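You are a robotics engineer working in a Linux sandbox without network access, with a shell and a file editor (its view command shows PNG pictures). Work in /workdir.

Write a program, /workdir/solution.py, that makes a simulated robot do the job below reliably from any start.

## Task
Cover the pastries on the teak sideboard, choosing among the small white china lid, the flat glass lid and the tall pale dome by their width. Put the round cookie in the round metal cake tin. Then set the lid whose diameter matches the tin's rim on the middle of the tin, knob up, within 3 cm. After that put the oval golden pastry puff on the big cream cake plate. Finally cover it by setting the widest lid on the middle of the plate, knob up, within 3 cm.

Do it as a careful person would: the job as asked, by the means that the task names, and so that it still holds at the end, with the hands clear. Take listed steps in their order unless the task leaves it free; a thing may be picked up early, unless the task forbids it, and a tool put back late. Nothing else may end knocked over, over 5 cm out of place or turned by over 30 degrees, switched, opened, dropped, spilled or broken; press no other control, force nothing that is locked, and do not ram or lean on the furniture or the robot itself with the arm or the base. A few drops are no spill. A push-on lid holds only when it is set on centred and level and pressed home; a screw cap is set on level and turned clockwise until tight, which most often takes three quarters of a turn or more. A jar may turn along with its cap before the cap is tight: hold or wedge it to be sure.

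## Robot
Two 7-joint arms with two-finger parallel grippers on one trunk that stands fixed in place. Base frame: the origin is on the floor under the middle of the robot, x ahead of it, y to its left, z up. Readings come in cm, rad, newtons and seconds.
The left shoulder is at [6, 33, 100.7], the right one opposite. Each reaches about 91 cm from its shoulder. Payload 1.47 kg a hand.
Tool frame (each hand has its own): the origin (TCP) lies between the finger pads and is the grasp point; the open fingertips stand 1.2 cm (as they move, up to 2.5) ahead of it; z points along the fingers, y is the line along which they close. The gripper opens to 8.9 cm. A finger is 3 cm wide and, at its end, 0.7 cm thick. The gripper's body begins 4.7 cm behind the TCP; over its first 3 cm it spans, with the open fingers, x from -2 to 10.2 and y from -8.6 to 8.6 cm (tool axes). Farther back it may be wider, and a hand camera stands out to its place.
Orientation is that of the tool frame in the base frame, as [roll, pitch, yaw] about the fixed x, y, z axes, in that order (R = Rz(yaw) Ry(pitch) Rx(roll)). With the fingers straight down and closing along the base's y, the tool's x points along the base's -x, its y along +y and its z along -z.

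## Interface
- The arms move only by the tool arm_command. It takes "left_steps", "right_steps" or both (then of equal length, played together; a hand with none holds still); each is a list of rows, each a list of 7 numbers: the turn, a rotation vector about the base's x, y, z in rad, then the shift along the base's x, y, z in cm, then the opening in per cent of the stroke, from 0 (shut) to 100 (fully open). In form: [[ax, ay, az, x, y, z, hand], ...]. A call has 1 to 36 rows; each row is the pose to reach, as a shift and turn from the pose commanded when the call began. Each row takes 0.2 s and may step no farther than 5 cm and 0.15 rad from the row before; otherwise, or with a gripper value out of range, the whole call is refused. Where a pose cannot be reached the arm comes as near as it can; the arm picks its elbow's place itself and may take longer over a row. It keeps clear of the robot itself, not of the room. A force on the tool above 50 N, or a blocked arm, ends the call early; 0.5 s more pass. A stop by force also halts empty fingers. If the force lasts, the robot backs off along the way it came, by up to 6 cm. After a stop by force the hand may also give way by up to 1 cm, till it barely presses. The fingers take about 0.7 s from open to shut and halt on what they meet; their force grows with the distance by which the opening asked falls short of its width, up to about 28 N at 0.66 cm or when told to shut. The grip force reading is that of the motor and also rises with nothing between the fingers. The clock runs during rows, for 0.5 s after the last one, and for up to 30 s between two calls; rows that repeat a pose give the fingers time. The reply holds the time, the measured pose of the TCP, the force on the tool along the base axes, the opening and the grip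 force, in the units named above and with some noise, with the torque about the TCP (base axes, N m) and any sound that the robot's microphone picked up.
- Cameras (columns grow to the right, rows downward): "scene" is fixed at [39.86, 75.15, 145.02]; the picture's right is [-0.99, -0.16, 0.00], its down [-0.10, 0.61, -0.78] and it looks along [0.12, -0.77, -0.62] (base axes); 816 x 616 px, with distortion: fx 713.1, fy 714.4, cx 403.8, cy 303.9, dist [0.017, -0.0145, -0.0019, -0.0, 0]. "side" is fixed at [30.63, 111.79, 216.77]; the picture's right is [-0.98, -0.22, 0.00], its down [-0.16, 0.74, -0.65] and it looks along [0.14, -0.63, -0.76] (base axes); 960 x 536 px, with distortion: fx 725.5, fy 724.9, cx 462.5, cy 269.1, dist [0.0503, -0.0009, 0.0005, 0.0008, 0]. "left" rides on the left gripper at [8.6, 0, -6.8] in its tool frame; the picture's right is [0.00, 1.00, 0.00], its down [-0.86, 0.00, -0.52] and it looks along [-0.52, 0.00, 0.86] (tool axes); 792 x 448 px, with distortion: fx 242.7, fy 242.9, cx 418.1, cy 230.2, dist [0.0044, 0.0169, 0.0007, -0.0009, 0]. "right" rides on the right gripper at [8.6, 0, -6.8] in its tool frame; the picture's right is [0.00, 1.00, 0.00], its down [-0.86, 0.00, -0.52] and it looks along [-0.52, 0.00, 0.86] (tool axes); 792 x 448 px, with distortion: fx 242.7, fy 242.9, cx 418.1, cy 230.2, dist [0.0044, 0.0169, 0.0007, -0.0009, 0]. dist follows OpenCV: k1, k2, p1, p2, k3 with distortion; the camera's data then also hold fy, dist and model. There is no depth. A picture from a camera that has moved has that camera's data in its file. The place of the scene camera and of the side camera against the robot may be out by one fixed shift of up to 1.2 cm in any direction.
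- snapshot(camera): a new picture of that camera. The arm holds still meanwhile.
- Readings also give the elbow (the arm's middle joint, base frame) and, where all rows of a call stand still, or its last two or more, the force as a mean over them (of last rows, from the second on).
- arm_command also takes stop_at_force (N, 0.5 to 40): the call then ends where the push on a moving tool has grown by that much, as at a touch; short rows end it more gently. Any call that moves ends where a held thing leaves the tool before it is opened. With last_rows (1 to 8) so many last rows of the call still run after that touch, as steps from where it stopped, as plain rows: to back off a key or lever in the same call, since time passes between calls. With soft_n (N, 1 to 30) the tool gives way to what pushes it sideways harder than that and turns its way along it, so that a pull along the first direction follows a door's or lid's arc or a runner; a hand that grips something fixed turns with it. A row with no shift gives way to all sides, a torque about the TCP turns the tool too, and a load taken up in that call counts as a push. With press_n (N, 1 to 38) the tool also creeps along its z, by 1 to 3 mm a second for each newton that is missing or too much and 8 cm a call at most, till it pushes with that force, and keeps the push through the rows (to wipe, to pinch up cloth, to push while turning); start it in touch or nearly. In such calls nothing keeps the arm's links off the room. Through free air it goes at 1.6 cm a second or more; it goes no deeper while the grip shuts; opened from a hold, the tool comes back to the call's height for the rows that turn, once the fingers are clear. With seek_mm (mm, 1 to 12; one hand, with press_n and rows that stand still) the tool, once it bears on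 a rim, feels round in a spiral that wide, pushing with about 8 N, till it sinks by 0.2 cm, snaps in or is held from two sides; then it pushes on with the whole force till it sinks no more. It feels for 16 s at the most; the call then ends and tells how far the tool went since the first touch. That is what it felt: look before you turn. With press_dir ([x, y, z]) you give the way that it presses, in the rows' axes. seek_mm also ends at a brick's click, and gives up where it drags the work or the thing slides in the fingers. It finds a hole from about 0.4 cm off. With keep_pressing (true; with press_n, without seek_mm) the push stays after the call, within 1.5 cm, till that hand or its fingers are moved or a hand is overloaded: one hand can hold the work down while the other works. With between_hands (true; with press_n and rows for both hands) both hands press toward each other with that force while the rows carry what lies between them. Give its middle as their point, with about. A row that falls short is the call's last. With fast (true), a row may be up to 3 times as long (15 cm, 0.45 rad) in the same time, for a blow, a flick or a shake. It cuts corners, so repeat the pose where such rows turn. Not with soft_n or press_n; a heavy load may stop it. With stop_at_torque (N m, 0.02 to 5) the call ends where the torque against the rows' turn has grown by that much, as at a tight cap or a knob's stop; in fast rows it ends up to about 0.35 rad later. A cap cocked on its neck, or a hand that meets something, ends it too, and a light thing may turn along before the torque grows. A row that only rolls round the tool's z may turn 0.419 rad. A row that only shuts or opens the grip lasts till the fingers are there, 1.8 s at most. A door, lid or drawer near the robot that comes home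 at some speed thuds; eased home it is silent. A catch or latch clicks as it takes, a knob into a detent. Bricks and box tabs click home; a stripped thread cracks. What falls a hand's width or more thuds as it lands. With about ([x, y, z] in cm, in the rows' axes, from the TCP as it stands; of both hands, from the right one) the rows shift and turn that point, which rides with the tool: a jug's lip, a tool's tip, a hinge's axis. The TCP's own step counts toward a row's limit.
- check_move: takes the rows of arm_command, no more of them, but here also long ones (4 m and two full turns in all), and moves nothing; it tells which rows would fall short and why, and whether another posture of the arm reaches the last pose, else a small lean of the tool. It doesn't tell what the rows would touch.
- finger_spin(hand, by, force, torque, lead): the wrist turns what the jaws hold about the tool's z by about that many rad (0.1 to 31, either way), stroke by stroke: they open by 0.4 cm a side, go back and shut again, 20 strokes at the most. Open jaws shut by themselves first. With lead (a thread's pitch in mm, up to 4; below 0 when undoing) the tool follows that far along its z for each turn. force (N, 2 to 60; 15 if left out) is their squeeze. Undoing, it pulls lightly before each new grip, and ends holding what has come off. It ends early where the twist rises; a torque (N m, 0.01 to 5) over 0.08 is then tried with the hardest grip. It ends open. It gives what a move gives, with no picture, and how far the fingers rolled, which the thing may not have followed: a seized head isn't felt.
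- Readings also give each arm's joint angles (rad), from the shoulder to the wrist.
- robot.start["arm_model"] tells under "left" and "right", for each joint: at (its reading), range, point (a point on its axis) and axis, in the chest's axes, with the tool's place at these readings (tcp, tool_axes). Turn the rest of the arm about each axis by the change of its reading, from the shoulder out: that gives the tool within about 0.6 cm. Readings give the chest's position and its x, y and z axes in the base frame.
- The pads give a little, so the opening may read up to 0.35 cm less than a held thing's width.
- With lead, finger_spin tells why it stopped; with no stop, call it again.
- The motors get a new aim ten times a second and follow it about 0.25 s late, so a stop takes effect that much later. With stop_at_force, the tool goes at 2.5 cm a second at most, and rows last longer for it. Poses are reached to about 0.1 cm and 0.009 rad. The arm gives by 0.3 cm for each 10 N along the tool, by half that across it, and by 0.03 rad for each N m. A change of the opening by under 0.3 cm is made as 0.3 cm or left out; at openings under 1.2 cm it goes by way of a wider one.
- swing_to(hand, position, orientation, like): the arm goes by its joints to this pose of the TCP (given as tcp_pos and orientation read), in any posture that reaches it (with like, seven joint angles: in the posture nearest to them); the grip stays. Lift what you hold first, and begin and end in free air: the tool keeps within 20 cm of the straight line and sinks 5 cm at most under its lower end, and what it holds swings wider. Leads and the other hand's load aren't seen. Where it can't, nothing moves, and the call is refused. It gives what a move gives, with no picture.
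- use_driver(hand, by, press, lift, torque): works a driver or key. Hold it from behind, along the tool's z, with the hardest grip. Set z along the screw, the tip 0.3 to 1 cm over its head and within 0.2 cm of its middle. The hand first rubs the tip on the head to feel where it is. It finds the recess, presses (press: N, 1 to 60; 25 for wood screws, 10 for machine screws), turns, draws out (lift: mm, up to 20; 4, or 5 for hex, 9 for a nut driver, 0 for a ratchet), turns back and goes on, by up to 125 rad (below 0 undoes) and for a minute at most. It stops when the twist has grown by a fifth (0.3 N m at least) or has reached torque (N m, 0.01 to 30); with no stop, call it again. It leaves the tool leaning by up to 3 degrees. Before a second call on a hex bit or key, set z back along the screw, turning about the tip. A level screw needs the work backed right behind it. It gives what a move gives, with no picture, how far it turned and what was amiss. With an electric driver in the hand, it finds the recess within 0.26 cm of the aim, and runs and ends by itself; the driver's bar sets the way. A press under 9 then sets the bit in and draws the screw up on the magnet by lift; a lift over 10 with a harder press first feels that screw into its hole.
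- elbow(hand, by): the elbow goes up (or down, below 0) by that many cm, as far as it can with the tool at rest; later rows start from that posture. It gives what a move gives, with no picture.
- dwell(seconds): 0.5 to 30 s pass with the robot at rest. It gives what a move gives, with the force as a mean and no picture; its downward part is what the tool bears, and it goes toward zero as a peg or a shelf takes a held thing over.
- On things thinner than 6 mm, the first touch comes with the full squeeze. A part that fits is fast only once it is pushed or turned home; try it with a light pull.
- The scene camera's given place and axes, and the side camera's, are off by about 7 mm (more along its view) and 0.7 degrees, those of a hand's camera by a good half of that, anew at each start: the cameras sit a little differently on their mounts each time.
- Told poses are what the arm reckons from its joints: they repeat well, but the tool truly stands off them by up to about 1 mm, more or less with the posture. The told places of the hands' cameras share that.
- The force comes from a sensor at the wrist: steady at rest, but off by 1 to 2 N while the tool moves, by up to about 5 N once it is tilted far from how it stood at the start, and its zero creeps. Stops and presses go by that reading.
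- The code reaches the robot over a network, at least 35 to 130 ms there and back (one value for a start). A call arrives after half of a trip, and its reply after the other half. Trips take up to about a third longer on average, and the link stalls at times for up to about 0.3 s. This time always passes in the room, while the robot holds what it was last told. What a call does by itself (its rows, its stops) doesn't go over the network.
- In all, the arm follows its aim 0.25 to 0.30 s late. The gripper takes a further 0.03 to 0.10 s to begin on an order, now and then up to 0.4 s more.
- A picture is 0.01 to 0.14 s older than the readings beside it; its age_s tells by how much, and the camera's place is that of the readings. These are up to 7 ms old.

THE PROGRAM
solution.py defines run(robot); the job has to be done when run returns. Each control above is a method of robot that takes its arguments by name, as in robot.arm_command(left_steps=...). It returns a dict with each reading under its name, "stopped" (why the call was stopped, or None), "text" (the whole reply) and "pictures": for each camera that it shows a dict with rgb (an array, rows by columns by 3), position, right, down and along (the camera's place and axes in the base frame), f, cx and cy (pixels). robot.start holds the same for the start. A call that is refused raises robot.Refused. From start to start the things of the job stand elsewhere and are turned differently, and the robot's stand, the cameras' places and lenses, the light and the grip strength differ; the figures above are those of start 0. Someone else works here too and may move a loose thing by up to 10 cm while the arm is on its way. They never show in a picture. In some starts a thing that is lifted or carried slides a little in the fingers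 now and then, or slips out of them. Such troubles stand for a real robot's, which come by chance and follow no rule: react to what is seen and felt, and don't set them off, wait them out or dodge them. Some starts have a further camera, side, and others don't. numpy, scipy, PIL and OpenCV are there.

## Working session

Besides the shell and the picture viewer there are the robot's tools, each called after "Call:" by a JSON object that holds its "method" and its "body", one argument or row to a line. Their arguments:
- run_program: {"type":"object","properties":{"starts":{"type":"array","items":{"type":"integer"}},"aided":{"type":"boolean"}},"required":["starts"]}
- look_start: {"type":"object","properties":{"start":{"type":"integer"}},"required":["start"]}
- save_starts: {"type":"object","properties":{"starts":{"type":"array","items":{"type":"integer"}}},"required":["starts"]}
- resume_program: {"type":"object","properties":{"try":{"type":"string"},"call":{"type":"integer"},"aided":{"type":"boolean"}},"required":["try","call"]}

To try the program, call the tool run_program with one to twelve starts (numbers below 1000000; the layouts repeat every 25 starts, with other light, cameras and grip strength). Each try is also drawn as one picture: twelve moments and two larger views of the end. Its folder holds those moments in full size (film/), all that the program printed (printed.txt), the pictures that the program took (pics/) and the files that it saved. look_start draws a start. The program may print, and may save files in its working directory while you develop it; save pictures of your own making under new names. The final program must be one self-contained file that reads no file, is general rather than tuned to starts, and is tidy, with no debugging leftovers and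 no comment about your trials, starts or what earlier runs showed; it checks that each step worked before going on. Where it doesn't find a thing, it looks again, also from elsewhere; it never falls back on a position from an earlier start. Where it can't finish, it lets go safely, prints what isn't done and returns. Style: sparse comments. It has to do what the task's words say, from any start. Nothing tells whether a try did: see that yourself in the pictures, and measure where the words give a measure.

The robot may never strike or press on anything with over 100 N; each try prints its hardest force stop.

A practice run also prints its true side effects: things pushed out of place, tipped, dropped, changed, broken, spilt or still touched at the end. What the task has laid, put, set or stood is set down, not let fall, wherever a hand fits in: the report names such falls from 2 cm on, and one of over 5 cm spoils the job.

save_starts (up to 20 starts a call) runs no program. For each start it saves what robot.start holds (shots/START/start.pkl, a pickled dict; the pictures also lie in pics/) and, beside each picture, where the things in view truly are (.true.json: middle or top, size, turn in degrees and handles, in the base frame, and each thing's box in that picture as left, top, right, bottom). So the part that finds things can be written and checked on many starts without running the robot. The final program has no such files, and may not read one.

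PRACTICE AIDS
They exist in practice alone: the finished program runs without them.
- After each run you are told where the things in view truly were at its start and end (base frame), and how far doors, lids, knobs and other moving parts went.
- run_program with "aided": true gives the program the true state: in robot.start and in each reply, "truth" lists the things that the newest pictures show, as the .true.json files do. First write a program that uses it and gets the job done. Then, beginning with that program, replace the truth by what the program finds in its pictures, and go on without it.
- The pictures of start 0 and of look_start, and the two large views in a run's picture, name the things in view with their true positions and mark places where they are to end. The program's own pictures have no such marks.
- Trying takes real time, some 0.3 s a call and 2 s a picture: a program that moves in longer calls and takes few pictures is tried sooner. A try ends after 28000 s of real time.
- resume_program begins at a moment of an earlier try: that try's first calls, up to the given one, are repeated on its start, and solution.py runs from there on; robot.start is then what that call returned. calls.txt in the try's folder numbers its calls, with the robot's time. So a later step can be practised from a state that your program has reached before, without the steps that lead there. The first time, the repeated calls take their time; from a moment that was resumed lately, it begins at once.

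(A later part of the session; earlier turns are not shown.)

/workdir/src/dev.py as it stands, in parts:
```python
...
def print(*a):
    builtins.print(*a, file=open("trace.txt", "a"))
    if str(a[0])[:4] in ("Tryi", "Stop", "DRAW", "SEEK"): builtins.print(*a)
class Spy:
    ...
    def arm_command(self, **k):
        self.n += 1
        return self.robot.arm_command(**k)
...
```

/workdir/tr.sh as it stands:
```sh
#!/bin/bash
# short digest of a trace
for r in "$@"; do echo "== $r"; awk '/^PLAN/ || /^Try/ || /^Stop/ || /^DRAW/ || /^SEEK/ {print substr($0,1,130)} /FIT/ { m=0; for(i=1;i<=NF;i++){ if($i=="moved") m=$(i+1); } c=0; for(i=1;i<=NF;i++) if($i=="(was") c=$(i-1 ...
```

```bash
cd /workdir; ./tr.sh 014_start{35,48,44,29,10} | grep -v "^PLAN.* cost [0-2]\?[0-9]\.[0-9] "; sed -n '/^PLAN puff/,$p' runs/014_start46/trace.txt | cut -c1-190 | head -90
```

```text
== 014_start35
PLAN cookie right cost 98.3 hd -20 tilt -29 roll 0 swing 24 short 0.0 aside [2.88 1.58] span 4.9 skew -20 V [0. 0. 0. 0.] H 90.4 c
PLAN    binds s2:0.1@3/b31 s9:0.1@2/b20 miss 0.02 @ 0 of 11
PLAN cookie left cost 1581.4 hd -113 tilt 29 roll 0 swing 54 short 0.3 aside [1.3  1.84] span 4.9 skew 67 V [0. 0. 0. 0.] H 90.4 c
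PLAN    binds s9:0.5@8/b5 miss 0.09 @ 6 of 11
PLAN cookie right cost 59.4 hd -182 tilt 26 roll 0 swing 80 short 0.0 aside [-0.87  0.26] span 4.9 skew -2 V [0. 0. 0. 0.] H 90.4 
PLAN    binds s9:0.7@9/b15 miss 0.05 @ 2 of 12
#12 close 4.84 5.5N
PLAN glass lid right cost 31.2 hd -30 tilt 39 roll 0 swing -74 short 0.1 aside [-2.26 -2.82] span 3.5 skew -30 V [ 2.7  4.2  7.  1
PLAN glass lid left cost 4268.3 hd -67 tilt 59 roll 0 swing -25 short 0.1 aside [ 2.62 -0.21] span 3.5 skew -67 V [ 2.7  4.2  7.  
PLAN    binds s10:-0.5@1/b13 miss 10.31 @ 1 of 11
#35 close 3.48 27.8N
PLAN puff right cost 41.3 hd -170 tilt 43 roll 4 swing 94 short 0.7 aside [1.75 2.44] span 6.8 skew 82 V [ 0.4  3.4  0.5 10.8] H 9
PLAN    binds miss 0.05 @ 2 of 16
PLAN puff left cost 178.7 hd -130 tilt 57 roll 7 swing 32 short 0.1 aside [1.   2.96] span 6.1 skew -58 V [ 0.4  3.4  0.5 10.8] H 
PLAN    binds miss 0.05 @ 2 of 15
PLAN puff right cost 35.7 hd -168 tilt 44 roll 4 swing 91 short 0.0 aside [-0.56 -0.1 ] span 6.8 skew 84 V [ 0.4  3.4  0.5 10.8] H
#58 close 6.56 3.7N
#59 close 6.4 7.8N
#82 close 2.56 27.8N
== 014_start48
   FIT cookie v1 #13 0.78 (was 0.00) [54.77 -8.62 83.  ] yaw 0 lean [0. 0.] moved 5.9 err 0.1 tilt 0 cpu 0.1
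   FIT cookie v3 #17 0.82 (was 0.00) [58.   -7.16 83.  ] yaw 0 lean [0. 0.] moved 3.5 err 0.1 tilt 0 cpu 0.3
#26 close 4.96 10.6N
#49 close 3.53 28.1N
PLAN puff right cost 58.1 hd -37 tilt 42 roll -12 swing 88 short 0.2 aside [0.29 1.07] span 6.4 skew 67 V [-3.4  3.  -3.5  5.3] H 
PLAN    binds s15:0.1@2/b0 miss 0.04 @ 7 of 16
#72 close 6.64 5.5N
#95 close 2.55 28.7N
== 014_start44
PLAN cookie left cost 36.0 hd -65 tilt 18 roll 0 swing 3 short 0.0 aside [-1.2   0.12] span 4.9 skew -65 V [0. 0. 0. 0.] H 90.4 cp
PLAN cookie right cost 41.1 hd 120 tilt -15 roll 0 swing 27 short 0.4 aside [-0.09  0.1 ] span 4.9 skew -60 V [0. 0. 0. 0.] H 90.4
PLAN    binds s2:1.3@4/b30 s9:0.2@8/b20 miss 0.04 @ 10 of 11
PLAN cookie left cost 37.5 hd -65 tilt 20 roll 0 swing -0 short 0.0 aside [-0.03 -0.44] span 4.9 skew -65 V [0. 0. 0. 0.] H 90.4 c
PLAN cookie right cost 42.3 hd 123 tilt -14 roll 0 swing 38 short 0.4 aside [ 0.28 -0.  ] span 4.9 skew -57 V [0. 0. 0. 0.] H 90.4
PLAN    binds s2:1.1@4/b30 s9:0.2@8/b20 miss 0.02 @ 10 of 11
#18 close 5.0 10.9N
PLAN glass lid left cost 39.2 hd -37 tilt 59 roll 0 swing -1 short 0.0 aside [-0.89  0.13] span 3.5 skew -37 V [-0.9  5.  -7.8 18.
PLAN glass lid right cost 1526.5 hd 8 tilt 52 roll 0 swing -1 short 0.0 aside [0.15 0.58] span 3.5 skew 8 V [-0.9  5.  -7.8 18. ] 
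PLAN    binds s10:-0.6@1/b9 s14:0.5@1/b15 miss 3.56 @ 2 of 11
#41 close 3.56 28.0N
#64 close 3.67 3.6N
#65 close 3.53 11.0N
PLAN dome left cost 1037.9 hd -26 tilt 56 roll 0 swing 90 short 0.0 aside [ 1.88 -0.64] span 2.4 skew -26 V [-4.4  0.2 -2.6  1. ] 
PLAN    binds miss 2.61 @ 1 of 14
#90 close 2.52 27.6N
== 014_start29
#13 close 4.93 6.4N
   FIT dome v1 #31 0.34 (was 0.17) [ 86.28 -17.75  83.  ] yaw 0 lean [0. 0.] moved 13.7 err 13.6 tilt 0 cpu 0.3
#36 close 3.52 27.3N
#59 close 3.68 4.3N
#60 close 3.55 11.0N
#83 close 2.56 28.4N
== 014_start10
PLAN cookie right cost 141.4 hd 12 tilt -29 roll 0 swing -15 short 0.0 aside [-2.59  1.33] span 4.9 skew 12 V [0. 0. 0. 0.] H 90.4
PLAN    binds s9:-0.3@2/b20 miss 0.1 @ 2 of 11
PLAN cookie left cost 1546.3 hd -115 tilt 29 roll 0 swing 30 short 0.0 aside [ 0.72 -0.34] span 4.9 skew 65 V [0. 0. 0. 0.] H 90.4
PLAN    binds s9:0.6@8/b15 miss 0.05 @ 4 of 11
PLAN cookie right cost 63.7 hd -182 tilt 26 roll 0 swing 62 short 0.0 aside [0.03 0.36] span 4.9 skew -2 V [0. 0. 0. 0.] H 90.4 cp
PLAN    binds s9:0.6@9/b15 miss 0.09 @ 2 of 12
PLAN cookie left cost 1546.4 hd -115 tilt 29 roll 0 swing 38 short 0.1 aside [1.19 0.42] span 4.9 skew 65 V [0. 0. 0. 0.] H 90.4 c
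PLAN    binds s9:0.5@8/b15 miss 0.04 @ 4 of 11
#12 close 4.84 4.6N
PLAN glass lid left cost 4220.0 hd -45 tilt 63 roll 0 swing -30 short 0.0 aside [0.02 0.92] span 3.5 skew -45 V [ 3.   4.5  6.9 17
PLAN    binds s10:-1.2@2/b14 miss 11.54 @ 11 of 12
#35 close 3.52 28.2N
PLAN puff right cost 55.2 hd -167 tilt 47 roll 5 swing 90 short 0.8 aside [-0.28  2.03] span 6.8 skew 85 V [ 0.9  3.2  0.5 10.8] H
PLAN    binds s2:0.8@10/b41 s3:1.4@9/b41 s14:0.7@8/b1 miss 0.03 @ 11 of 15
PLAN puff left cost 170.9 hd -126 tilt 56 roll 5 swing 35 short 0.2 aside [-0.45  3.33] span 6.0 skew -54 V [ 0.9  3.2  0.5 10.8] 
PLAN    binds miss 0.05 @ 11 of 15
PLAN puff right cost 51.2 hd -156 tilt 44 roll -4 swing 90 short 0.2 aside [-2.63 -0.16] span 6.8 skew -85 V [ 0.9  3.2  0.5 10.8]
PLAN    binds s2:1.0@10/b41 s14:1.4@7/b4 miss 0.04 @ 9 of 15
#58 close 6.6 2.9N
#59 close 6.45 7.2N
#82 close 2.53 27.9N
PLAN puff left cost 31.6 hd -15 tilt 30 roll -14 swing 18 short 0.3 aside [3.27 1.51] span 3.8 skew -0 V [ -4.2   3.9 -12.5   8.4] H 91.0 cpu 0.46
PLAN puff right cost 108.4 hd -42 tilt 41 roll -14 swing 65 short 0.1 aside [2.78 3.84] span 4.6 skew -28 V [ -4.2   3.9 -12.5   8.4] H 91.0 cpu 0.54
PLAN    binds s2:1.1@2/b29 s15:0.9@0/b0 miss 0.05 @ 0 of 16
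#53 79.5 l n8 [ 52.39 -26.33  95.69] [-14.  30. -14.] F[0.8, -0.6, 0.0] gap 5.29 0.1N  
   FIT puff v1 #54 0.91 (was 0.74) [ 51.56 -30.47  83.  ] yaw -12 lean [0. 0.] moved 0.3 err 0.2 tilt 0 cpu 0.0
   FIT dome v1 #54 0.35 (was 0.33) [ 67.87 -23.86  83.  ] yaw 0 lean [0. 0.] moved 0.2 err 0.2 tilt 0 cpu 0.2
#55 83.3 l n3 [ 50.45 -29.07  89.15] [-15.  30. -14.] F[1.2, -0.8, -0.2] gap 5.29 0.1N  
   FIT puff v1 #56 0.90 (was 0.86) [ 51.62 -30.5   83.  ] yaw -14 lean [0. 0.] moved 0.1 err 0.1 tilt 0 cpu 0.0
#57 85.4 l n7 [ 51.29 -29.83  86.56] [-14.  30. -15.] F[1.0, -0.6, 0.1] gap 5.29 0.1N  
   FIT puff v1 #58 0.87 (was 0.84) [ 51.61 -30.45  83.  ] yaw -14 lean [0. 0.] moved 0.1 err 0.1 tilt 0 cpu 0.0
#59 86.5 l n1 [ 51.3  -29.81  86.58] [-14.  30. -15.] F[1.3, -0.5, 0.6] gap 3.75 5.6N  
#60 87.5 l n2 [ 51.23 -29.89  87.52] [-14.  30. -14.] F[1.2, -0.5, -0.2] gap 3.47 0.0N  
#61 88.8 l n1 [ 51.23 -29.89  87.54] [-14.  30. -14.] F[1.3, -0.8, 0.4] gap 3.2 0.6N  
#62 89.8 l n1 [ 51.23 -29.88  87.52] [-14.  30. -14.] F[1.2, -0.8, -0.2] gap 3.08 6.1N  
#63 91.4 l n13 [ 47.01 -24.59  89.03] [-15.  30. -14.] F[0.9, -0.6, -0.4] gap 2.81 0.0N in row 6 (left hand): the held thing left the tool; the commanded pose is now the measured one 
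#64 92.2 l n1 [ 46.99 -24.56  89.07] [-15.  30. -14.] F[1.2, -0.7, -0.4] gap 2.39 0.1N  
Trying again: the puff slipped out
#65 93.1 l n1 [ 46.98 -24.56  89.06] [-15.  30. -14.] F[1.0, -0.7, -0.5] gap 4.81 0.0N  
#66 94.5 l n3 [ 44.94 -22.77  98.17] [-15.  30. -14.] F[1.0, -0.7, -0.1] gap 4.81 0.0N  
   FIT puff v3 #69 1.46 (was 0.00) [ 50.45 -29.01  83.  ] yaw -9 lean [0. 0.] moved 5.5 err 0.1 tilt 0 cpu 0.9
   FIT plate v3 #69 1.40 (was 1.40) [58.07 20.11 83.  ] yaw 0 lean [0. 0.] moved 0.0 err 0.1 tilt 0 cpu 0.1
PLAN puff left cost 20.7 hd -10 tilt 28 roll -11 swing 26 short 0.3 aside [-0.48  2.19] span 3.8 skew -1 V [ -1.    0.7 -10.    8. ] H 91.0 cpu 0.41
PLAN puff right cost 74.4 hd -76 tilt 37 roll 3 swing 97 short 0.0 aside [1.56 0.03] span 6.4 skew -67 V [ -1.    0.7 -10.    8. ] H 91.0 cpu 0.50
PLAN    binds s2:1.3@2/b29 s15:0.1@1/b5 miss 0.04 @ 1 of 15
PLAN puff left cost 20.1 hd -10 tilt 29 roll -12 swing 20 short 0.1 aside [-0.18  2.49] span 3.8 skew -1 V [ -1.    0.7 -10.    8. ] H 91.0 cpu 1.01
#70 99.1 l n3 [ 47.31 -24.2   95.58] [-12.  29. -10.] F[1.1, -0.7, -0.2] gap 5.41 0.1N  
   FIT puff v1 #71 0.91 (was 0.89) [ 50.38 -28.98  83.  ] yaw -9 lean [0. 0.] moved 0.1 err 0.2 tilt 0 cpu 0.0
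   FIT dome v1 #71 0.30 (was 0.28) [ 67.87 -23.87  83.  ] yaw 0 lean [0. 0.] moved 0.2 err 0.2 tilt 0 cpu 0.2
#72 103.1 l n3 [ 49.15 -27.91  89.23] [-13.  29. -10.] F[1.2, -1.0, -0.1] gap 5.41 0.1N  
   FIT puff v1 #73 0.88 (was 0.88) [ 50.38 -28.99  83.  ] yaw -8 lean [0. 0.] moved 0.0 err 0.2 tilt 0 cpu 0.0
#74 105.2 l n7 [ 49.97 -28.4   86.47] [-12.  29. -10.] F[1.2, -0.6, -0.4] gap 5.41 0.1N  
   FIT puff v1 #75 0.82 (was 0.81) [ 50.33 -28.93  83.  ] yaw -7 lean [0. 0.] moved 0.1 err 0.2 tilt 0 cpu 0.0
#76 106.6 l n1 [ 49.97 -28.4   86.5 ] [-12.  29. -10.] F[1.5, -0.6, 0.1] gap 3.75 5.3N  
#77 107.8 l n3 [ 50.05 -28.36  87.53] [-12.  29. -10.] F[1.0, -0.8, -0.6] gap 3.68 3.6N  
#78 110.7 l n12 [ 40.07 -20.44  94.46] [-13.  29. -10.] F[1.3, -0.7, -0.9] gap 3.68 3.2N  
   FIT plate v3 #81 1.40 (was 1.40) [58.09 20.12 83.  ] yaw 0 lean [0. 0.] moved 0.0 err 0.1 tilt 0 cpu 0.1
#82 115.4 l n18 [57.44 20.4  94.54] [-13.  29.  10.] F[0.8, -1.1, -0.6] gap 3.68 3.6N  
   FIT plate v3 #85 1.03 (was 1.02) [58.12 20.04 83.  ] yaw 0 lean [0. 0.] moved 0.1 err 0.1 tilt 0 cpu 0.1
#86 118.6 l n11 [57.41 20.44 89.3 ] [-13.  29.  10.] F[1.2, -0.6, -0.2] gap 3.68 3.2N  
#87 121.1 l n10 [57.47 20.44 87.27] [-13.  29.  10.] F[1.1, -0.6, -0.3] gap 3.63 2.7N in row 10 (left hand): the force on the tool changed by as much as was asked; the commanded pose now l 
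#88 122.1 l n1 [57.46 20.47 87.31] [-13.  29.  10.] F[1.1, -0.7, 0.0] gap 4.81 0.2N  
#89 123.3 l n3 [54.9  21.15 96.59] [-12.  29.  10.] F[1.2, -0.7, 0.3] gap 4.81 0.2N  
   FIT puff v3 #92 0.93 (was 0.81) [58.02 20.19 84.1 ] yaw 3 lean [0. 0.] moved 0.3 err 0.3 tilt 0 cpu 0.9
   FIT plate v3 #92 1.13 (was 1.12) [58.12 20.24 83.  ] yaw 0 lean [0. 0.] moved 0.2 err 0.3 tilt 0 cpu 0.1
PLAN dome left cost 0.6 hd -14 tilt 46 roll 0 swing -1 short 0.0 aside [-0.09  0.27] span 2.4 skew -14 V [-4.6  0.  -2.6  1. ] H 94.8 cpu 0.57
#93 129.8 l n15 [ 62.93 -22.57 104.98] [  0.  46. -15.] F[1.3, -1.3, 0.0] gap 4.81 0.1N  
   FIT dome v1 #94 1.03 (was 0.94) [ 67.93 -23.92  83.  ] yaw 0 lean [0. 0.] moved 0.2 err 0.3 tilt 0 cpu 0.0
   FIT glass lid v1 #94 0.16 (was 0.13) [54.46 -4.87 89.  ] yaw 5 lean [0. 0.] moved 0.2 err 0.4 tilt 0 cpu 0.3
#95 134.3 l n2 [ 65.84 -23.4   99.14] [  0.  46. -14.] F[1.3, -0.9, 0.1] gap 4.81 0.1N  
   FIT dome v1 #96 1.01 (was 0.94) [ 67.81 -23.95  83.  ] yaw 0 lean [0. 0.] moved 0.1 err 0.1 tilt 0 cpu 0.0
#97 136.4 l n7 [ 67.11 -23.73  96.73] [ -0.  47. -14.] F[1.3, -0.7, 0.2] gap 4.81 0.0N  
   FIT dome v1 #98 0.89 (was 0.88) [ 67.82 -23.99  83.  ] yaw 0 lean [0. 0.] moved 0.0 err 0.1 tilt 0 cpu 0.0
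#99 137.8 l n1 [ 67.07 -23.74  96.7 ] [ -0.  47. -14.] F[1.0, -0.5, 0.5] gap 2.53 26.8N  
#100 139.0 l n3 [ 67.17 -23.79  97.69] [ -0.  46. -15.] F[1.3, -1.1, -1.8] gap 2.53 26.8N  
#101 140.5 l n12 [ 63.13 -23.53 101.56] [  0.  46. -15.] F[1.5, -0.6, 0.9] gap 0.0 21.7N in row 6 (left hand): the held thing left the tool; the commanded pose is now the measured one 
Trying again: the dome slipped out
#102 141.7 l n1 [ 63.1  -23.51 101.53] [  0.  46. -15.] F[1.2, -0.8, 0.0] gap 4.37 0.0N  
#103 143.7 l n3 [ 59.7  -22.67 110.01] [  0.  46. -15.] F[1.5, -0.9, 0.1] gap 4.37 0.0N  
   FIT dome v3 #106 1.54 (was 0.84) [ 64.57 -24.09  83.  ] yaw 0 lean [0. 0.] moved 4.9 err 0.2 tilt 0 cpu 0.7
   FIT plate v3 #106 1.45 (was 1.45) [58.08 20.11 83.  ] yaw 0 lean [0. 0.] moved 0.0 err 0.1 tilt 0 cpu 0.1
PLAN dome left cost 0.1 hd -15 tilt 46 roll 0 swing -1 short 0.0 aside [-0.32  0.4 ] span 2.4 skew -15 V [0.7 1.  0.7 1. ] H 94.8 cpu 0.42
#107 146.6 l n3 [ 59.35 -22.41 104.85] [ -0.  46. -14.] F[1.4, -0.9, 0.5] gap 4.76 0.1N  
   FIT dome v1 #108 1.01 (was 1.01) [ 64.57 -24.02  83.  ] yaw 0 lean [0. 0.] moved 0.1 err 0.2 tilt 0 cpu 0.0
   FIT glass lid v1 #108 0.21 (was 0.20) [54.28 -4.66 89.  ] yaw 0 lean [0. 0.] moved 0.1 err 0.3 tilt 0 cpu 0.3
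#109 151.1 l n2 [ 62.43 -23.49  99.25] [ -0.  46. -15.] F[1.0, -0.9, -0.1] gap 4.76 0.2N  
   FIT dome v1 #110 1.03 (was 1.01) [ 64.53 -24.07  83.  ] yaw 0 lean [0. 0.] moved 0.1 err 0.1 tilt 0 cpu 0.0
#111 153.2 l n7 [ 63.91 -23.89  96.68] [  0.  47. -15.] F[1.3, -0.9, 0.0] gap 4.76 0.0N  
   FIT dome v1 #112 0.88 (was 0.87) [ 64.52 -24.12  83.  ] yaw 0 lean [0. 0.] moved 0.0 err 0.1 tilt 0 cpu 0.0
#113 154.5 l n1 [ 63.87 -23.91  96.67] [  0.  47. -15.] F[1.5, -1.3, -0.1] gap 2.53 26.7N  
#114 155.7 l n3 [ 63.89 -23.88  97.75] [ -0.  46. -15.] F[1.2, -1.1, -2.0] gap 2.53 26.9N  
#115 158.3 l n10 [ 64.57 -22.86 108.57] [ -0.  47. -14.] F[1.2, -1.0, -1.6] gap 2.53 27.1N  
   FIT plate v3 #118 1.44 (was 1.44) [58.09 20.11 83.  ] yaw 0 lean [0. 0.] moved 0.0 err 0.1 tilt 0 cpu 0.1
#119 162.9 l n18 [ 57.35  20.28 108.55] [  0.  46. -15.] F[1.6, -1.0, -1.7] gap 2.53 26.9N  
   FIT plate v3 #122 0.73 (was 0.71) [58.15 20.14 83.  ] yaw 0 lean [0. 0.] moved 0.1 err 0.2 tilt 0 cpu 0.3
#123 167.8 l n18 [57.44 20.26 99.65] [  0.  46. -15.] F[1.4, -0.7, -1.6] gap 2.53 26.9N  
#124 170.0 l n10 [57.38 20.26 98.15] [  0.  46. -15.] F[0.7, -0.5, -0.1] gap 2.53 27.0N in row 8 (left hand): the force on the tool changed by as much as was asked; the commanded pose now li
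#125 171.0 l n1 [57.38 20.27 98.14] [  0.  46. -15.] F[1.1, -0.7, -0.1] gap 4.55 0.0N  
#126 172.2 l n3 [ 53.8   21.23 106.54] [  0.  46. -15.] F[1.1, -0.9, 0.0] gap 4.55 0.1N  
   FIT dome v3 #129 0.86 (was 0.84) [57.88 20.25 84.1 ] yaw -1 lean [0. 0.] moved 0.4 err 0.2 tilt 0 cpu 0.5
#130 175.4 l n7 [ 53.39  -0.01 112.29] [-0. 16. -3.] F[0.6, -0.2, 0.3] gap 4.55 0.1N  
   FIT glass lid v3 #133 1.26 (was 1.25) [54.25 -4.9  89.  ] yaw 5 lean [0. 0.] moved 0.1 err 0.1 tilt 0 cpu 0.1
   FIT dome v3 #133 1.03 (was 1.02) [57.85 20.35 84.1 ] yaw -1 lean [0. 0.] moved 0.1 err 0.2 tilt 0 cpu 0.1
```

```bash
cd /workdir; sed -n '/^PLAN cookie/,/^#27/p' runs/014_start48/trace.txt | cut -c1-170; ls runs/014_start48/pics | head -30 | tr '\n' ' '
```

```text
PLAN cookie left cost 9.6 hd 14 tilt -0 roll 0 swing -0 short 0.0 aside [0.29 0.38] span 4.9 skew 14 V [0. 0. 0. 0.] H 90.4 cpu 0.33
#5 20.5 l n9 [ 49.83 -10.88  95.21] [ 0.  0. 13.] F[0.3, 0.2, 0.4] gap 6.47 0.0N  
   FIT cookie v1 #6 0.76 (was 0.75) [ 49.43 -11.27  83.  ] yaw 0 lean [0. 0.] moved 0.0 err 0.1 tilt 0 cpu 0.0
   FIT puff v1 #6 0.89 (was 0.65) [ 58.31 -18.35  83.  ] yaw 77 lean [0. 0.] moved 0.2 err 0.2 tilt 0 cpu 0.0
   FIT tin v1 #6 0.17 (was 0.14) [58.89  5.06 83.  ] yaw 0 lean [0. 0.] moved 0.2 err 0.1 tilt 0 cpu 0.1
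   FIT dome v1 #6 0.07 (was 0.03) [ 72.59 -13.86  83.  ] yaw 0 lean [0. 0.] moved 0.5 err 0.2 tilt 0 cpu 0.3
   FIT cookie v3 #9 1.28 (was 1.26) [ 49.52 -11.29  83.  ] yaw 0 lean [0. 0.] moved 0.1 err 0.1 tilt 0 cpu 0.1
   FIT tin v3 #9 1.12 (was 1.09) [59.2   5.02 83.  ] yaw 0 lean [0. 0.] moved 0.1 err 0.2 tilt 0 cpu 0.1
PLAN cookie left cost 9.3 hd 15 tilt 0 roll 0 swing 1 short 0.0 aside [0.34 0.44] span 4.9 skew 15 V [0. 0. 0. 0.] H 90.4 cpu 0.29
#10 23.3 l n3 [ 49.76 -10.91  95.33] [-0. -0. 15.] F[0.1, -0.3, 0.3] gap 6.47 0.1N  
   FIT cookie v1 #11 0.75 (was 0.74) [ 49.47 -11.23  83.  ] yaw 0 lean [0. 0.] moved 0.1 err 0.1 tilt 0 cpu 0.0
   FIT puff v1 #11 0.87 (was 0.86) [ 58.34 -18.37  83.  ] yaw 76 lean [0. 0.] moved 0.0 err 0.1 tilt 0 cpu 0.0
   FIT tin v1 #11 0.16 (was 0.14) [58.92  5.06 83.  ] yaw 0 lean [0. 0.] moved 0.2 err 0.1 tilt 0 cpu 0.1
   FIT dome v1 #11 0.10 (was 0.06) [ 72.68 -13.91  83.  ] yaw 0 lean [0. 0.] moved 0.4 err 0.1 tilt 0 cpu 0.3
#12 27.3 l n3 [ 49.46 -11.21  88.29] [ 0. -0. 15.] F[0.1, -0.1, 0.2] gap 6.47 0.0N  
   FIT cookie v1 #13 0.78 (was 0.00) [54.77 -8.62 83.  ] yaw 0 lean [0. 0.] moved 5.9 err 0.1 tilt 0 cpu 0.1
#14 28.7 l n3 [ 49.49 -11.19  96.25] [ 0.  0. 16.] F[0.1, -0.1, 0.0] gap 6.47 0.1N  
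   FIT cookie v3 #17 0.82 (was 0.00) [58.   -7.16 83.  ] yaw 0 lean [0. 0.] moved 3.5 err 0.1 tilt 0 cpu 0.3
   FIT tin v3 #17 1.12 (was 1.08) [59.2   5.02 83.  ] yaw 0 lean [0. 0.] moved 0.1 err 0.2 tilt 0 cpu 0.1
PLAN cookie left cost 24.2 hd -76 tilt 1 roll 0 swing 4 short 0.0 aside [-0.02  0.13] span 4.9 skew -76 V [-4.5 -4.4 -4.6 -4.4] H 90.4 cpu 0.39
#18 33.6 l n14 [57.82 -6.94 95.31] [ -0.   1. -76.] F[-0.1, -0.1, 0.3] gap 6.47 0.0N  
   FIT cookie v1 #19 0.80 (was 0.73) [58.08 -7.24 83.  ] yaw 0 lean [0. 0.] moved 0.1 err 0.2 tilt 0 cpu 0.0
   FIT puff v1 #19 0.54 (was 0.38) [ 58.34 -18.47  83.  ] yaw 73 lean [0. 0.] moved 0.1 err 0.1 tilt 0 cpu 0.2
   FIT tin v1 #19 0.42 (was 0.32) [59.02  4.79 83.  ] yaw 0 lean [0. 0.] moved 0.2 err 0.2 tilt 0 cpu 0.1
   FIT dome v1 #19 0.19 (was 0.15) [ 72.99 -14.01  83.  ] yaw 0 lean [0. 0.] moved 0.1 err 0.3 tilt 0 cpu 0.3
#20 37.7 l n3 [58.14 -7.17 88.28] [ -0.   1. -76.] F[0.2, 0.1, 0.4] gap 6.47 0.1N  
   FIT cookie v1 #21 0.88 (was 0.86) [58.04 -7.27 83.  ] yaw 0 lean [0. 0.] moved 0.1 err 0.2 tilt 0 cpu 0.0
#22 39.7 l n6 [58.04 -7.24 86.07] [  0.   1. -76.] F[0.3, 0.1, 0.3] gap 6.47 0.1N  
#23 41.9 l n8 [58.04 -7.23 85.02] [  0.   1. -76.] F[0.0, -0.1, 0.8] gap 6.47 0.1N in row 8 (left hand): the force on the tool changed by as much as was asked; the comman
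#24 42.7 l n1 [58.   -7.23 85.2 ] [  0.   1. -76.] F[0.0, 0.3, 0.3] gap 6.47 0.0N  
   FIT cookie v1 #25 0.66 (was 0.66) [58.02 -7.27 83.  ] yaw 0 lean [0. 0.] moved 0.0 err 0.2 tilt 0 cpu 0.0
#26 44.4 l n1 [58.01 -7.2  85.31] [ -0.   1. -76.] F[0.9, -0.3, 2.8] gap 4.96 10.6N  
#27 45.6 l n3 [58.02 -7.26 86.22] [ -0.   1. -76.] F[0.1, -0.1, -0.2] gap 4.96 10.2N  
000_left.json 000_left.png 000_right.json 000_right.png 000_scene.json 000_scene.png 000_side.json 000_side.png 006_left.json 006_left.png 008_left.json 008_left.png 009_left.json 009_left.png 011_scene.json 011_scene.png 012_side.json 012_side.png 014_left.json 014_left.png 017_left.json 017_left.png 019_left.json 019_left.png 020_scene.json 020_scene.png 021_side.json 021_side.png 023_left.json 023_left.png 
```

```bash
cd /workdir; cat src/exp2.py src/exp3.py | cut -c1-220; ls runs | tr '\n' ' '; ls runs/014_start46; for r in runs/01[012]_*; do echo $r; head -c 900 $r/printed.txt; done
```

```text
def run(robot):
    job = Job(robot); job.held = None; job.mishaps = []
    job.note(robot.start); job.use(job.things)
    p = job.truth["cake plate"]; a = np.radians(p["yaw"] + 90)
    job.room = Room(*(np.array(p["centre"]) + Rotation.from_euler("z", a).apply([45.5 - 63, -30.7 - 25, 0]))[:2], a)
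    hand, ck = "left", job.things[0]
    job.take_up(hand)
    rng = np.random.default_rng(int(robot.start["left_tcp_pos"][0] * 1000))
    sets = [(t, c, pre) for t in (10, 17, 25) for c in (-0.15, 0.15, 0.45) for pre in (0, 0.15)]
    for k in rng.permutation(len(sets))[:10]:
        tilt, corner, pre = sets[k]; tilt = np.radians(tilt)
        def pose(heading):
            q = bundle(0, 0, 0, 0, tilt, heading); x, y, z = np.moveaxis(tool_axes(q), -1, 0)
            q[..., :3] = ck.at + 1.5 * x - z * fingertip(4.9) - corner * bundle(np.cos(heading), np.sin(heading), 0)
            return q
        liked = job.bearing(hand, ck.at) + rng.uniform(0.2, 1.0)
        def cost(t):
            P = pose(t[:, 0]); return job.strain(hand, np.stack([P + 3 * UP, P], 1), 6.2, job.solids(ck), lead_in=True) + 10 * (t[:, 0] - liked) ** 2
        (heading,), v = search(cost, [liked - 1], [liked + 1], size=32)
        if v > 90: print("RES skip", v); continue
        job.asked[hand] = 6.2
        if job.pose(hand)[2] > 95: job.travel(hand, pose(heading) + 8 * UP)
        for _ in range(3):
            job.go(hand, pose(heading) + 1.3 * UP); was = ck.at.copy(); job.look([hand], [ck])
            if np.linalg.norm(ck.at - was) < 0.2: break
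        if abs(ck.at[2] - 83) > 0.5: print("RES gone"); return
        yaw = job.truth["cashew cookie"]["yaw"]; at = ck.at.copy()
        job.move(hand, pose(heading) - 0.7 * UP, stride=0.25, stop_at_force=3)
        job.go(hand, job.pose(hand) + (fingertip(4.9) - fingertip(job.gap(hand)) - pre) * UP)
        z0 = job.pose(hand)[2]; gap = 5.3; hist = []
        while job.reading[hand + "_finger_force"] < 4 and gap > 3.8:
            job.set_gap(hand, gap); gap -= 0.31
            hist.append(f"{job.gap(hand):.2f}/{job.reading[hand + '_finger_force']:.1f}N/dz{job.pose(hand)[2] - z0:.2f}/F{job.reading[hand + '_force'][2]:.1f}")
        here = job.pose(hand)
        stop = job.move(hand, [here + 1.4 * UP] + [here + 1.4 * UP + [s, s, 0, 0, 0, 0] for s in (0.5, -0.5, 0.5, 0)], stride=0.5)
        job.held = Grip(hand, ck, 0, 0, 0, 0, 0, 0); job.look([hand], [ck]); t = job.truth["cashew cookie"]
        print(f"RES tilt {np.degrees(tilt):.0f} corner {corner} pre {pre} rel {(yaw - np.degrees(heading)) % 360:.0f}", *hist[1:], "->", f"{job.gap(hand):.2f}/{job.reading[hand + '_finger_force']:.1f}N", "moved", np.arra
        job.move(hand, here + 0.1 * UP, stride=0.5); job.set_gap(hand, 6.2); job.go(hand, job.pose(hand) + 1.5 * UP); job.look([hand], [ck]); job.held = None
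        if abs(ck.at[2] - 83) > 0.5: print("RES gone"); return
    job.go(hand, job.pose(hand) + 6 * UP)


def run(robot):
    job = Job(robot); job.held = None; job.mishaps = []
    job.note(robot.start); job.use(job.things)
    p = job.truth["cake plate"]; a = np.radians(p["yaw"] + 90)
    job.room = Room(*(np.array(p["centre"]) + Rotation.from_euler("z", a).apply([45.5 - 63, -30.7 - 25, 0]))[:2], a)
    ck, tin = job.things[0], job.things[2]
    for _ in range(4):
        goal = job.seat(ck, tin); grip = job.choose_grip(ck, goal, job.way_out(ck, goal))
        if job.approach(grip): break
    hand = grip.hand
    def rows(*gaps, dz=0):
        t = job.reading["time"]; job.asked[hand] = gaps[-1]
        stop = job.send(hand, np.tile(dz * np.r_[0, 0, 0, 0, 0, 1.], (len(gaps), 1)), list(gaps))
        if job.reading.get("heard"): print("RES heard", job.reading["heard"]); raise SystemExit
        return f"{job.gap(hand):.2f}/{job.squeeze(hand):.1f}" + ("!" if stop else "") + (f"({job.reading['time'] - t:.1f})" if job.reading["time"] - t > 0.95 + 0.5 * len(gaps) else "")
    rows(6.3, dz=0.14)
    pats = {"A": [(4.66,)], "B": [(5.36,), (5.01,), (4.66,)], "C": [(5.7, 5.36, 5.01, 4.66)], "E": [(5.53, 4.98, 4.98), (5.38, 4.83, 4.83), (5.23, 4.68, 4.68)]}
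    try:
        for k, name in enumerate("BCA" * 11 + "E" * 4 + "+" + "BCA" * 4):
            if name == "+": rows(6.3, dz=-0.14); print("RES preload"); continue
            out = [rows(*c) for c in pats[name]]
            print("RES", name, *out, f"F{job.reading[hand + '_force'][2]:.1f}")
            rows(6.3)
    except SystemExit:
        print("RES broke in", name)
    job.move(hand, job.pose(hand) + 6 * UP)
003_start0 004_start0 006_start0 006_start25 006_start50 007_start27 007_start29 007_start35 007_start37 007_start44 007_start46 007_start47 007_start48 008_start14 008_start22 008_start23 008_start7 009_start29 009_start35 009_start37 009_start44 009_start46 009_start48 010_start22 010_start29 010_start44 010_start48 011_start29 012_start29 013_start0 013_start37 014_start10 014_start29 014_start35 014_start44 014_start46 014_start48 calls.txt
film
film.png
pics
printed.txt
solution.py
trace.txt
views.pkl
runs/010_start22
runs/010_start29
runs/010_start44
runs/010_start48
runs/011_start29
3.23 16.5 None
2.85 22.9 None
runs/012_start29
3.39 13.3 None
```

```bash
cd /workdir; cat runs/011_start29/solution.py | head -20; cat runs/012_start29/solution.py | head -20; grep -n "" runs/014_start29/calls.txt | sed -n 56,64p | cut -c1-200
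```

```text
def run(robot):
    for gap in (2.6, 0):
        r = robot.arm_command(left_steps=[[0, 0, 0, 0, 0, 0, gap / 8.88 * 100]] * 4)
        print(r["left_finger_gap"], r["left_finger_force"], r.get("heard"))
    robot.arm_command(left_steps=[[0, 0, 0, 0, 0, 0, 62]] * 2)
    robot.arm_command(left_steps=[[0, 0, 0, 0, 0, 4, 62]])
def run(robot):
    for gap in (2.92,):
        r = robot.arm_command(left_steps=[[0, 0, 0, 0, 0, 0, gap / 8.88 * 100]] * 4)
        print(r["left_finger_gap"], r["left_finger_force"], r.get("heard"))
    robot.arm_command(left_steps=[[0, 0, 0, 0, 0, 0, 62]] * 2)
    robot.arm_command(left_steps=[[0, 0, 0, 0, 0, 4, 62]])
56:56 84.0 s snapshot
57:57 86.1 s arm_command
58:58 86.2 s snapshot
59:59 87.3 s arm_command
60:60 88.3 s arm_command
61:61 89.5 s arm_command
62:62 92.3 s arm_command
63:63 92.3 s snapshot
64:64 92.4 s snapshot
```

```bash
cd /workdir; cat > solution.py <<'EOF'
def run(robot):
    for gap in (2.85,):
        r = robot.arm_command(left_steps=[[0, 0, 0, 0, 0, 0, gap / 8.88 * 100]] * 4)
        print(r["left_finger_gap"], r["left_finger_force"], r.get("heard"))
    robot.dwell(seconds=15)
    robot.arm_command(left_steps=[[0, 0, 0, 0, 0, 0, 62]] * 2)
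    robot.arm_command(left_steps=[[0, 0, 0, 0, 0, 4, 62]])
EOF
```

```text
(no output)
```

Call:
{"method": "resume_program", "body": {
  "try": "014_start29",
  "call": 60
}}

```text
start 29: the program ran to its end; ended at 108 s after 4 calls; force stops 0; side effects: none; picture: runs/015_start29/film.png
truly, at the start (base frame, cm): cashew cookie middle [55.5, -15.0, 83.4], turned 9.0 degrees; round cake tin middle [59.0, 0.0, 86.0], turned -90.0 degrees; glass pot lid middle [79.0, 1.0, 85.2], turned -90.0 degrees; curry puff middle [56.5, -23.3, 84.3], turned 142.0 degrees; cake plate middle [63.0, 25.0, 83.9], turned -90.0 degrees; cake dome middle [72.7, -19.0, 89.5], turned -90.0 degrees; china mug lid middle [52.0, 42.0, 84.5], turned -90.0 degrees
truly, at the end (base frame, cm): cashew cookie middle [58.9, 0.1, 83.7], turned 7.0 degrees; round cake tin middle [59.0, 0.0, 86.0], turned -90.0 degrees; glass pot lid middle [58.9, 0.1, 91.2], turned -85.0 degrees; curry puff middle [56.5, -23.5, 84.3], turned 145.0 degrees; cake plate middle [63.0, 25.0, 83.9], turned -90.0 degrees; cake dome middle [72.7, -19.0, 89.5], turned -90.0 degrees; big black oven door middle [48.0, -57.4, 103.1], turned to 0.0 degrees (shut 0.0, open 88.0); thai tea box middle [57.8, -24.1, 52.1], turned -97.0 degrees; pink towel middle [56.4, -61.0, 117.3], its own corners [[45.9, -28.8, 103.7], [47.0, -95.9, 104.9], [77.2, -93.2, 113.3], [77.1, -29.3, 113.0]], 69% lying open; thai tea box middle [58.0, -10.4, 52.1], turned -82.0 degrees
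truly, parts that move: big black oven door turns from 0 (shut) to 88 (open) degrees: 0 at the start, 0 to 0 on the way, 0 at the end; back blind slat turns from -2 (shut) to 70 (open) degrees: 0 at the start, 0 to 0 on the way, 0 at the end; back blind slat turns from -2 (shut) to 70 (open) degrees: 0 at the start, 0 to 0 on the way, 0 at the end; teak sideboard eighth door turns from 0 (shut) to 100 (open) degrees: 0 at the start, 0 to 0 on the way, 0 at the end
3.36 13.5 None
```

```bash
cd /workdir; cat lib_dev.py data.py | cut -c1-200; cat fake.py | cut -c1-220
```

```text
import pickle, json, glob, numpy as np, cv2
def load(s):
    st=pickle.load(open(f'/workdir/shots/{s}/start.pkl','rb'))
    th={}
    for f in glob.glob(f'/workdir/shots/{s}/pics/*.true.json'):
        for t in json.load(open(f))['things']: th[t['name']]=t
    return st,th
np.set_printoptions(precision=2,suppress=True,linewidth=160)
def Kd(p): return np.array([[p['f'],0,p['cx']],[0,p.get('fy',p['f']),p['cy']],[0,0,1.]]),np.array(p.get('dist',[0]*5),float)
def Rc(p): return np.array([p['right'],p['down'],p['along']],float)
def proj(p,X):
    X=np.atleast_2d(X).astype(float); K,d=Kd(p)
    return cv2.projectPoints((X-p['position'])@Rc(p).T,np.zeros(3),np.zeros(3),K,d)[0][:,0]
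def rays(p,uv):
    K,d=Kd(p); n=cv2.undistortPoints(np.atleast_2d(uv).astype(float)[:,None],K,d)[:,0]
    r=np.c_[n,np.ones(len(n))]@Rc(p); return r/np.linalg.norm(r,axis=1)[:,None]
def onz(p,uv,z):
    r=rays(p,uv); o=np.array(p['position']); return o+r*((z-o[2])/r[:,2])[:,None]
def toS(th):
    "base -> frame of layout 0"
    a=np.radians(-90-th['cake plate']['yaw']); R=np.array([[np.cos(a),-np.sin(a),0],[np.sin(a),np.cos(a),0],[0,0,1]])
    t=np.array([63,25,83.9])-R@th['cake plate']['centre']; return R,t
def camS(p,th):
    R,t=toS(th); q=dict(p); q['position']=R@p['position']+t
    for k in ('right','down','along'): q[k]=R@p[k]
    return q
def tri(obs):
    A=np.zeros((3,3));b=np.zeros(3)
    for p,uv in obs:
        r=rays(p,uv)[0]; M=np.eye(3)-np.outer(r,r); A+=M; b+=M@p['position']
    return np.linalg.solve(A,b)
def loadpic(f):
    p=json.load(open(f.replace('.png','.json')))
    for k in ('position','right','down','along'): p[k]=np.array(p[k],float)
    p['rgb']=cv2.imread(f)[:,:,::-1].copy(); return p
import glob,pickle,os,numpy as np,cv2
from lib_dev import load
from scipy.spatial.transform import Rotation
TRUE={"cookie":"cashew cookie","puff":"curry puff","tin":"round cake tin","plate":"cake plate","glass lid":"glass pot lid","dome":"cake dome","china lid":"china mug lid"}
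def module(*parts):
    M={'__name__':'sol'}; exec(compile(''.join(open(f'/workdir/src/{p}.py').read() for p in parts),'sol','exec'),M); return M
def true_room(th):
    p=th['cake plate']; a=np.radians(p['yaw']+90); return (*(np.array(p['centre'])+Rotation.from_euler('z',a).apply([45.5-63,-30.7-25,0]))[:2],a)
def base(t): return np.array([*t['centre'][:2],t['centre'][2]-t['size'][2]/2])
def shots():
    for d in sorted(glob.glob('/workdir/shots/*'),key=lambda d:int(os.path.basename(d)) if os.path.basename(d).isdigit() else -1):
        if os.path.exists(d+'/start.pkl'): n=int(os.path.basename(d)); yield n,*load(n)
def logs(pattern):
    for d in sorted(glob.glob('/workdir/runs/'+pattern)):
        if not os.path.exists(d+'/log.pkl'): continue
        L=pickle.load(open(d+'/log.pkl','rb')); F=sorted(glob.glob(d+'/pics/*.png')); n0=sum(os.path.basename(f).startswith('000') for f in F)
        F=[f"{d}/pics/000_{l['cam']}.png" for l in L[:n0]]+F[n0:]
        for l,f in zip(L,F): assert l['cam'] in f; l['file']=f
        yield d,L,n0
def picture(l): return dict(l['pic'],rgb=cv2.imread(l['file'])[:,:,::-1].copy())
import sys,time,pickle,copy,numpy as np,os
from lib_dev import load
from scipy.spatial.transform import Rotation as Rot
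K={}; exec(open('/workdir/parts/kin0.py').read(),K)
def build(*parts): return ''.join(open(f'/workdir/src/{p}.py').read() for p in parts)
class Fake:
    class Refused(Exception): pass
    def __init__(s,n,M):
        s.M=M; st,th=load(n); s.start=dict(st); s.th={k:copy.deepcopy(v) for k,v in th.items()}; s.start['truth']=copy.deepcopy(list(s.th.values()))
        s.k={h:K['Kin'](st,h) for h in('left','right')}; s.q={h:np.array(st[h+'_joint angles']) for h in s.k}; s.g={h:8.88 for h in s.k}; s.held={h:None for h in s.k}; s.t=0
        s.arms={h:M['Arm'](st,h) for h in s.k}; s.worst={}; s.job=None
    def read(s,stop=None):
        r={'time':s.t,'stopped':stop}
        for h in s.k:
            p,R,_,_=s.k[h].fk(s.q[h]); r[h+'_tcp_pos']=p[0].tolist(); r[h+'_orientation']=Rot.from_matrix(R[0]).as_euler('xyz').tolist(); r[h+'_joint angles']=s.q[h].tolist(); r[h+'_finger_gap']=round(s.g[h],2); r[h+'_fi
        return r
    def snapshot(s,camera): s.t+=.1; return {'pictures':{camera:s.start['pictures'][camera]},'truth':copy.deepcopy(list(s.th.values()))}
    def arm_command(s,left_steps=None,right_steps=None,stop_at_force=None):
        h='left' if left_steps else 'right'; rows=np.array(left_steps or right_steps); k=s.k[h]; p0,R0=[a[0] for a in k.fk(s.q[h])[:2]]; M=s.M; stop=None
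        assert len(rows)<=36; prev=np.zeros(7)
        for row in rows:
            assert np.linalg.norm(row[3:6]-prev[3:6])<=5 and (Rot.from_rotvec(row[:3])*Rot.from_rotvec(prev[:3]).inv()).magnitude()<=.15,(row,prev)
            s.t+=max(.2,np.linalg.norm(row[3:6]-prev[3:6])/2.5 if stop_at_force else 0); prev=row
            s.q[h]=k.ik(p0+row[3:6],Rot.from_rotvec(row[:3]).as_matrix()@R0,s.q[h],6)[0][0]; p,R=[a[0] for a in k.fk(s.q[h])[:2]]
            g=row[6]/100*8.88
            if s.held[h] and g>s.g[h]+.01: s.held[h]=None
            if not s.held[h]:
                if g<s.g[h]-.2:
                    for n,w in(('cashew cookie',4.9),('curry puff',3.8),('glass pot lid',3.5),('cake dome',2.4)):
                        t=s.th[n]; c=np.r_[t['centre'][:2],t['foot_top_z'][1]]
                        if np.linalg.norm(c-p)<3.5 and g<w: s.held[h]=(n,R.T@(c-p)); g=w
                s.g[h]=g
            else:
                n,o=s.held[h]; t=s.th[n]; c=p+R@o; H=t['size'][2]; t['centre']=[c[0],c[1],c[2]-H/2]; t['foot_top_z']=[c[2]-H,c[2]]
                if stop_at_force and c[2]-H<{'cashew cookie':83.3,'glass pot lid':89}.get(n,84.1): stop='touch'
            if stop_at_force and (p+R[:,2]*M['fingertip'](s.g[h]))[2]-1.5*abs(R[2,0])<83: stop='touch'
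            j=s.job
            if j.room:
                mid,rad=s.arms[h].spheres(s.arms[h].forward(s.q[h][None]),s.g[h]); cl=[(M['outside'](*gp)-rad).min() for gp in j.room.gaps(mid,j.room.furniture)]
                i=int(np.argmin(cl))
                if cl[i]<s.worst.get('furn',(9,))[0]: s.worst['furn']=(round(float(cl[i]),1),i,round(s.t))
                o=M['other'](h); m2,r2=s.arms[o].spheres(s.arms[o].forward(s.q[o][None]),s.g[o]); d=(np.linalg.norm(mid[0][:,None]-m2[0],axis=2)-rad[:,None]-r2).min()
                if d<s.worst.get('arm',(99,))[0]: s.worst['arm']=(round(float(d),1),round(s.t))
            if stop: break
        s.t+=.6; return s.read(stop)
if __name__=='__main__':
    os.chdir('/tmp'); import io,contextlib
    verbose='-v' in sys.argv
    for n in [int(a) for a in sys.argv[1:] if a[0]!='-']:
        M={'__name__':'__main__','FAKE':1}; exec(compile(build('a_model','c_motion','aided','d_job','aided_tail'),'sol','exec'),M); r=Fake(n,M); j=M['Job'](r); r.job=j; t0=time.process_time(); o=io.StringIO()
        try:
            with contextlib.redirect_stdout(o): j.do()
        except (M["Stuck"],SystemExit) as e: o.write(f'STUCK {e}\n')
        print(f'== {n} t={r.t:.0f} cpu={time.process_time()-t0:.1f}',r.worst)
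        import re
        L=list(dict.fromkeys(re.sub(r' cpu .*|aside \[.*?\] |PLAN | V \[.*','',l) for l in o.getvalue().splitlines() if verbose or l[:4] in('PLAN','STUC','Tryi')))
        if '-q' in sys.argv: print('   ',' | '.join(re.sub(r' hd .*','',l).replace(' cost','') for l in L if 'binds' not in l))
        else: print('\n'.join(L))
```

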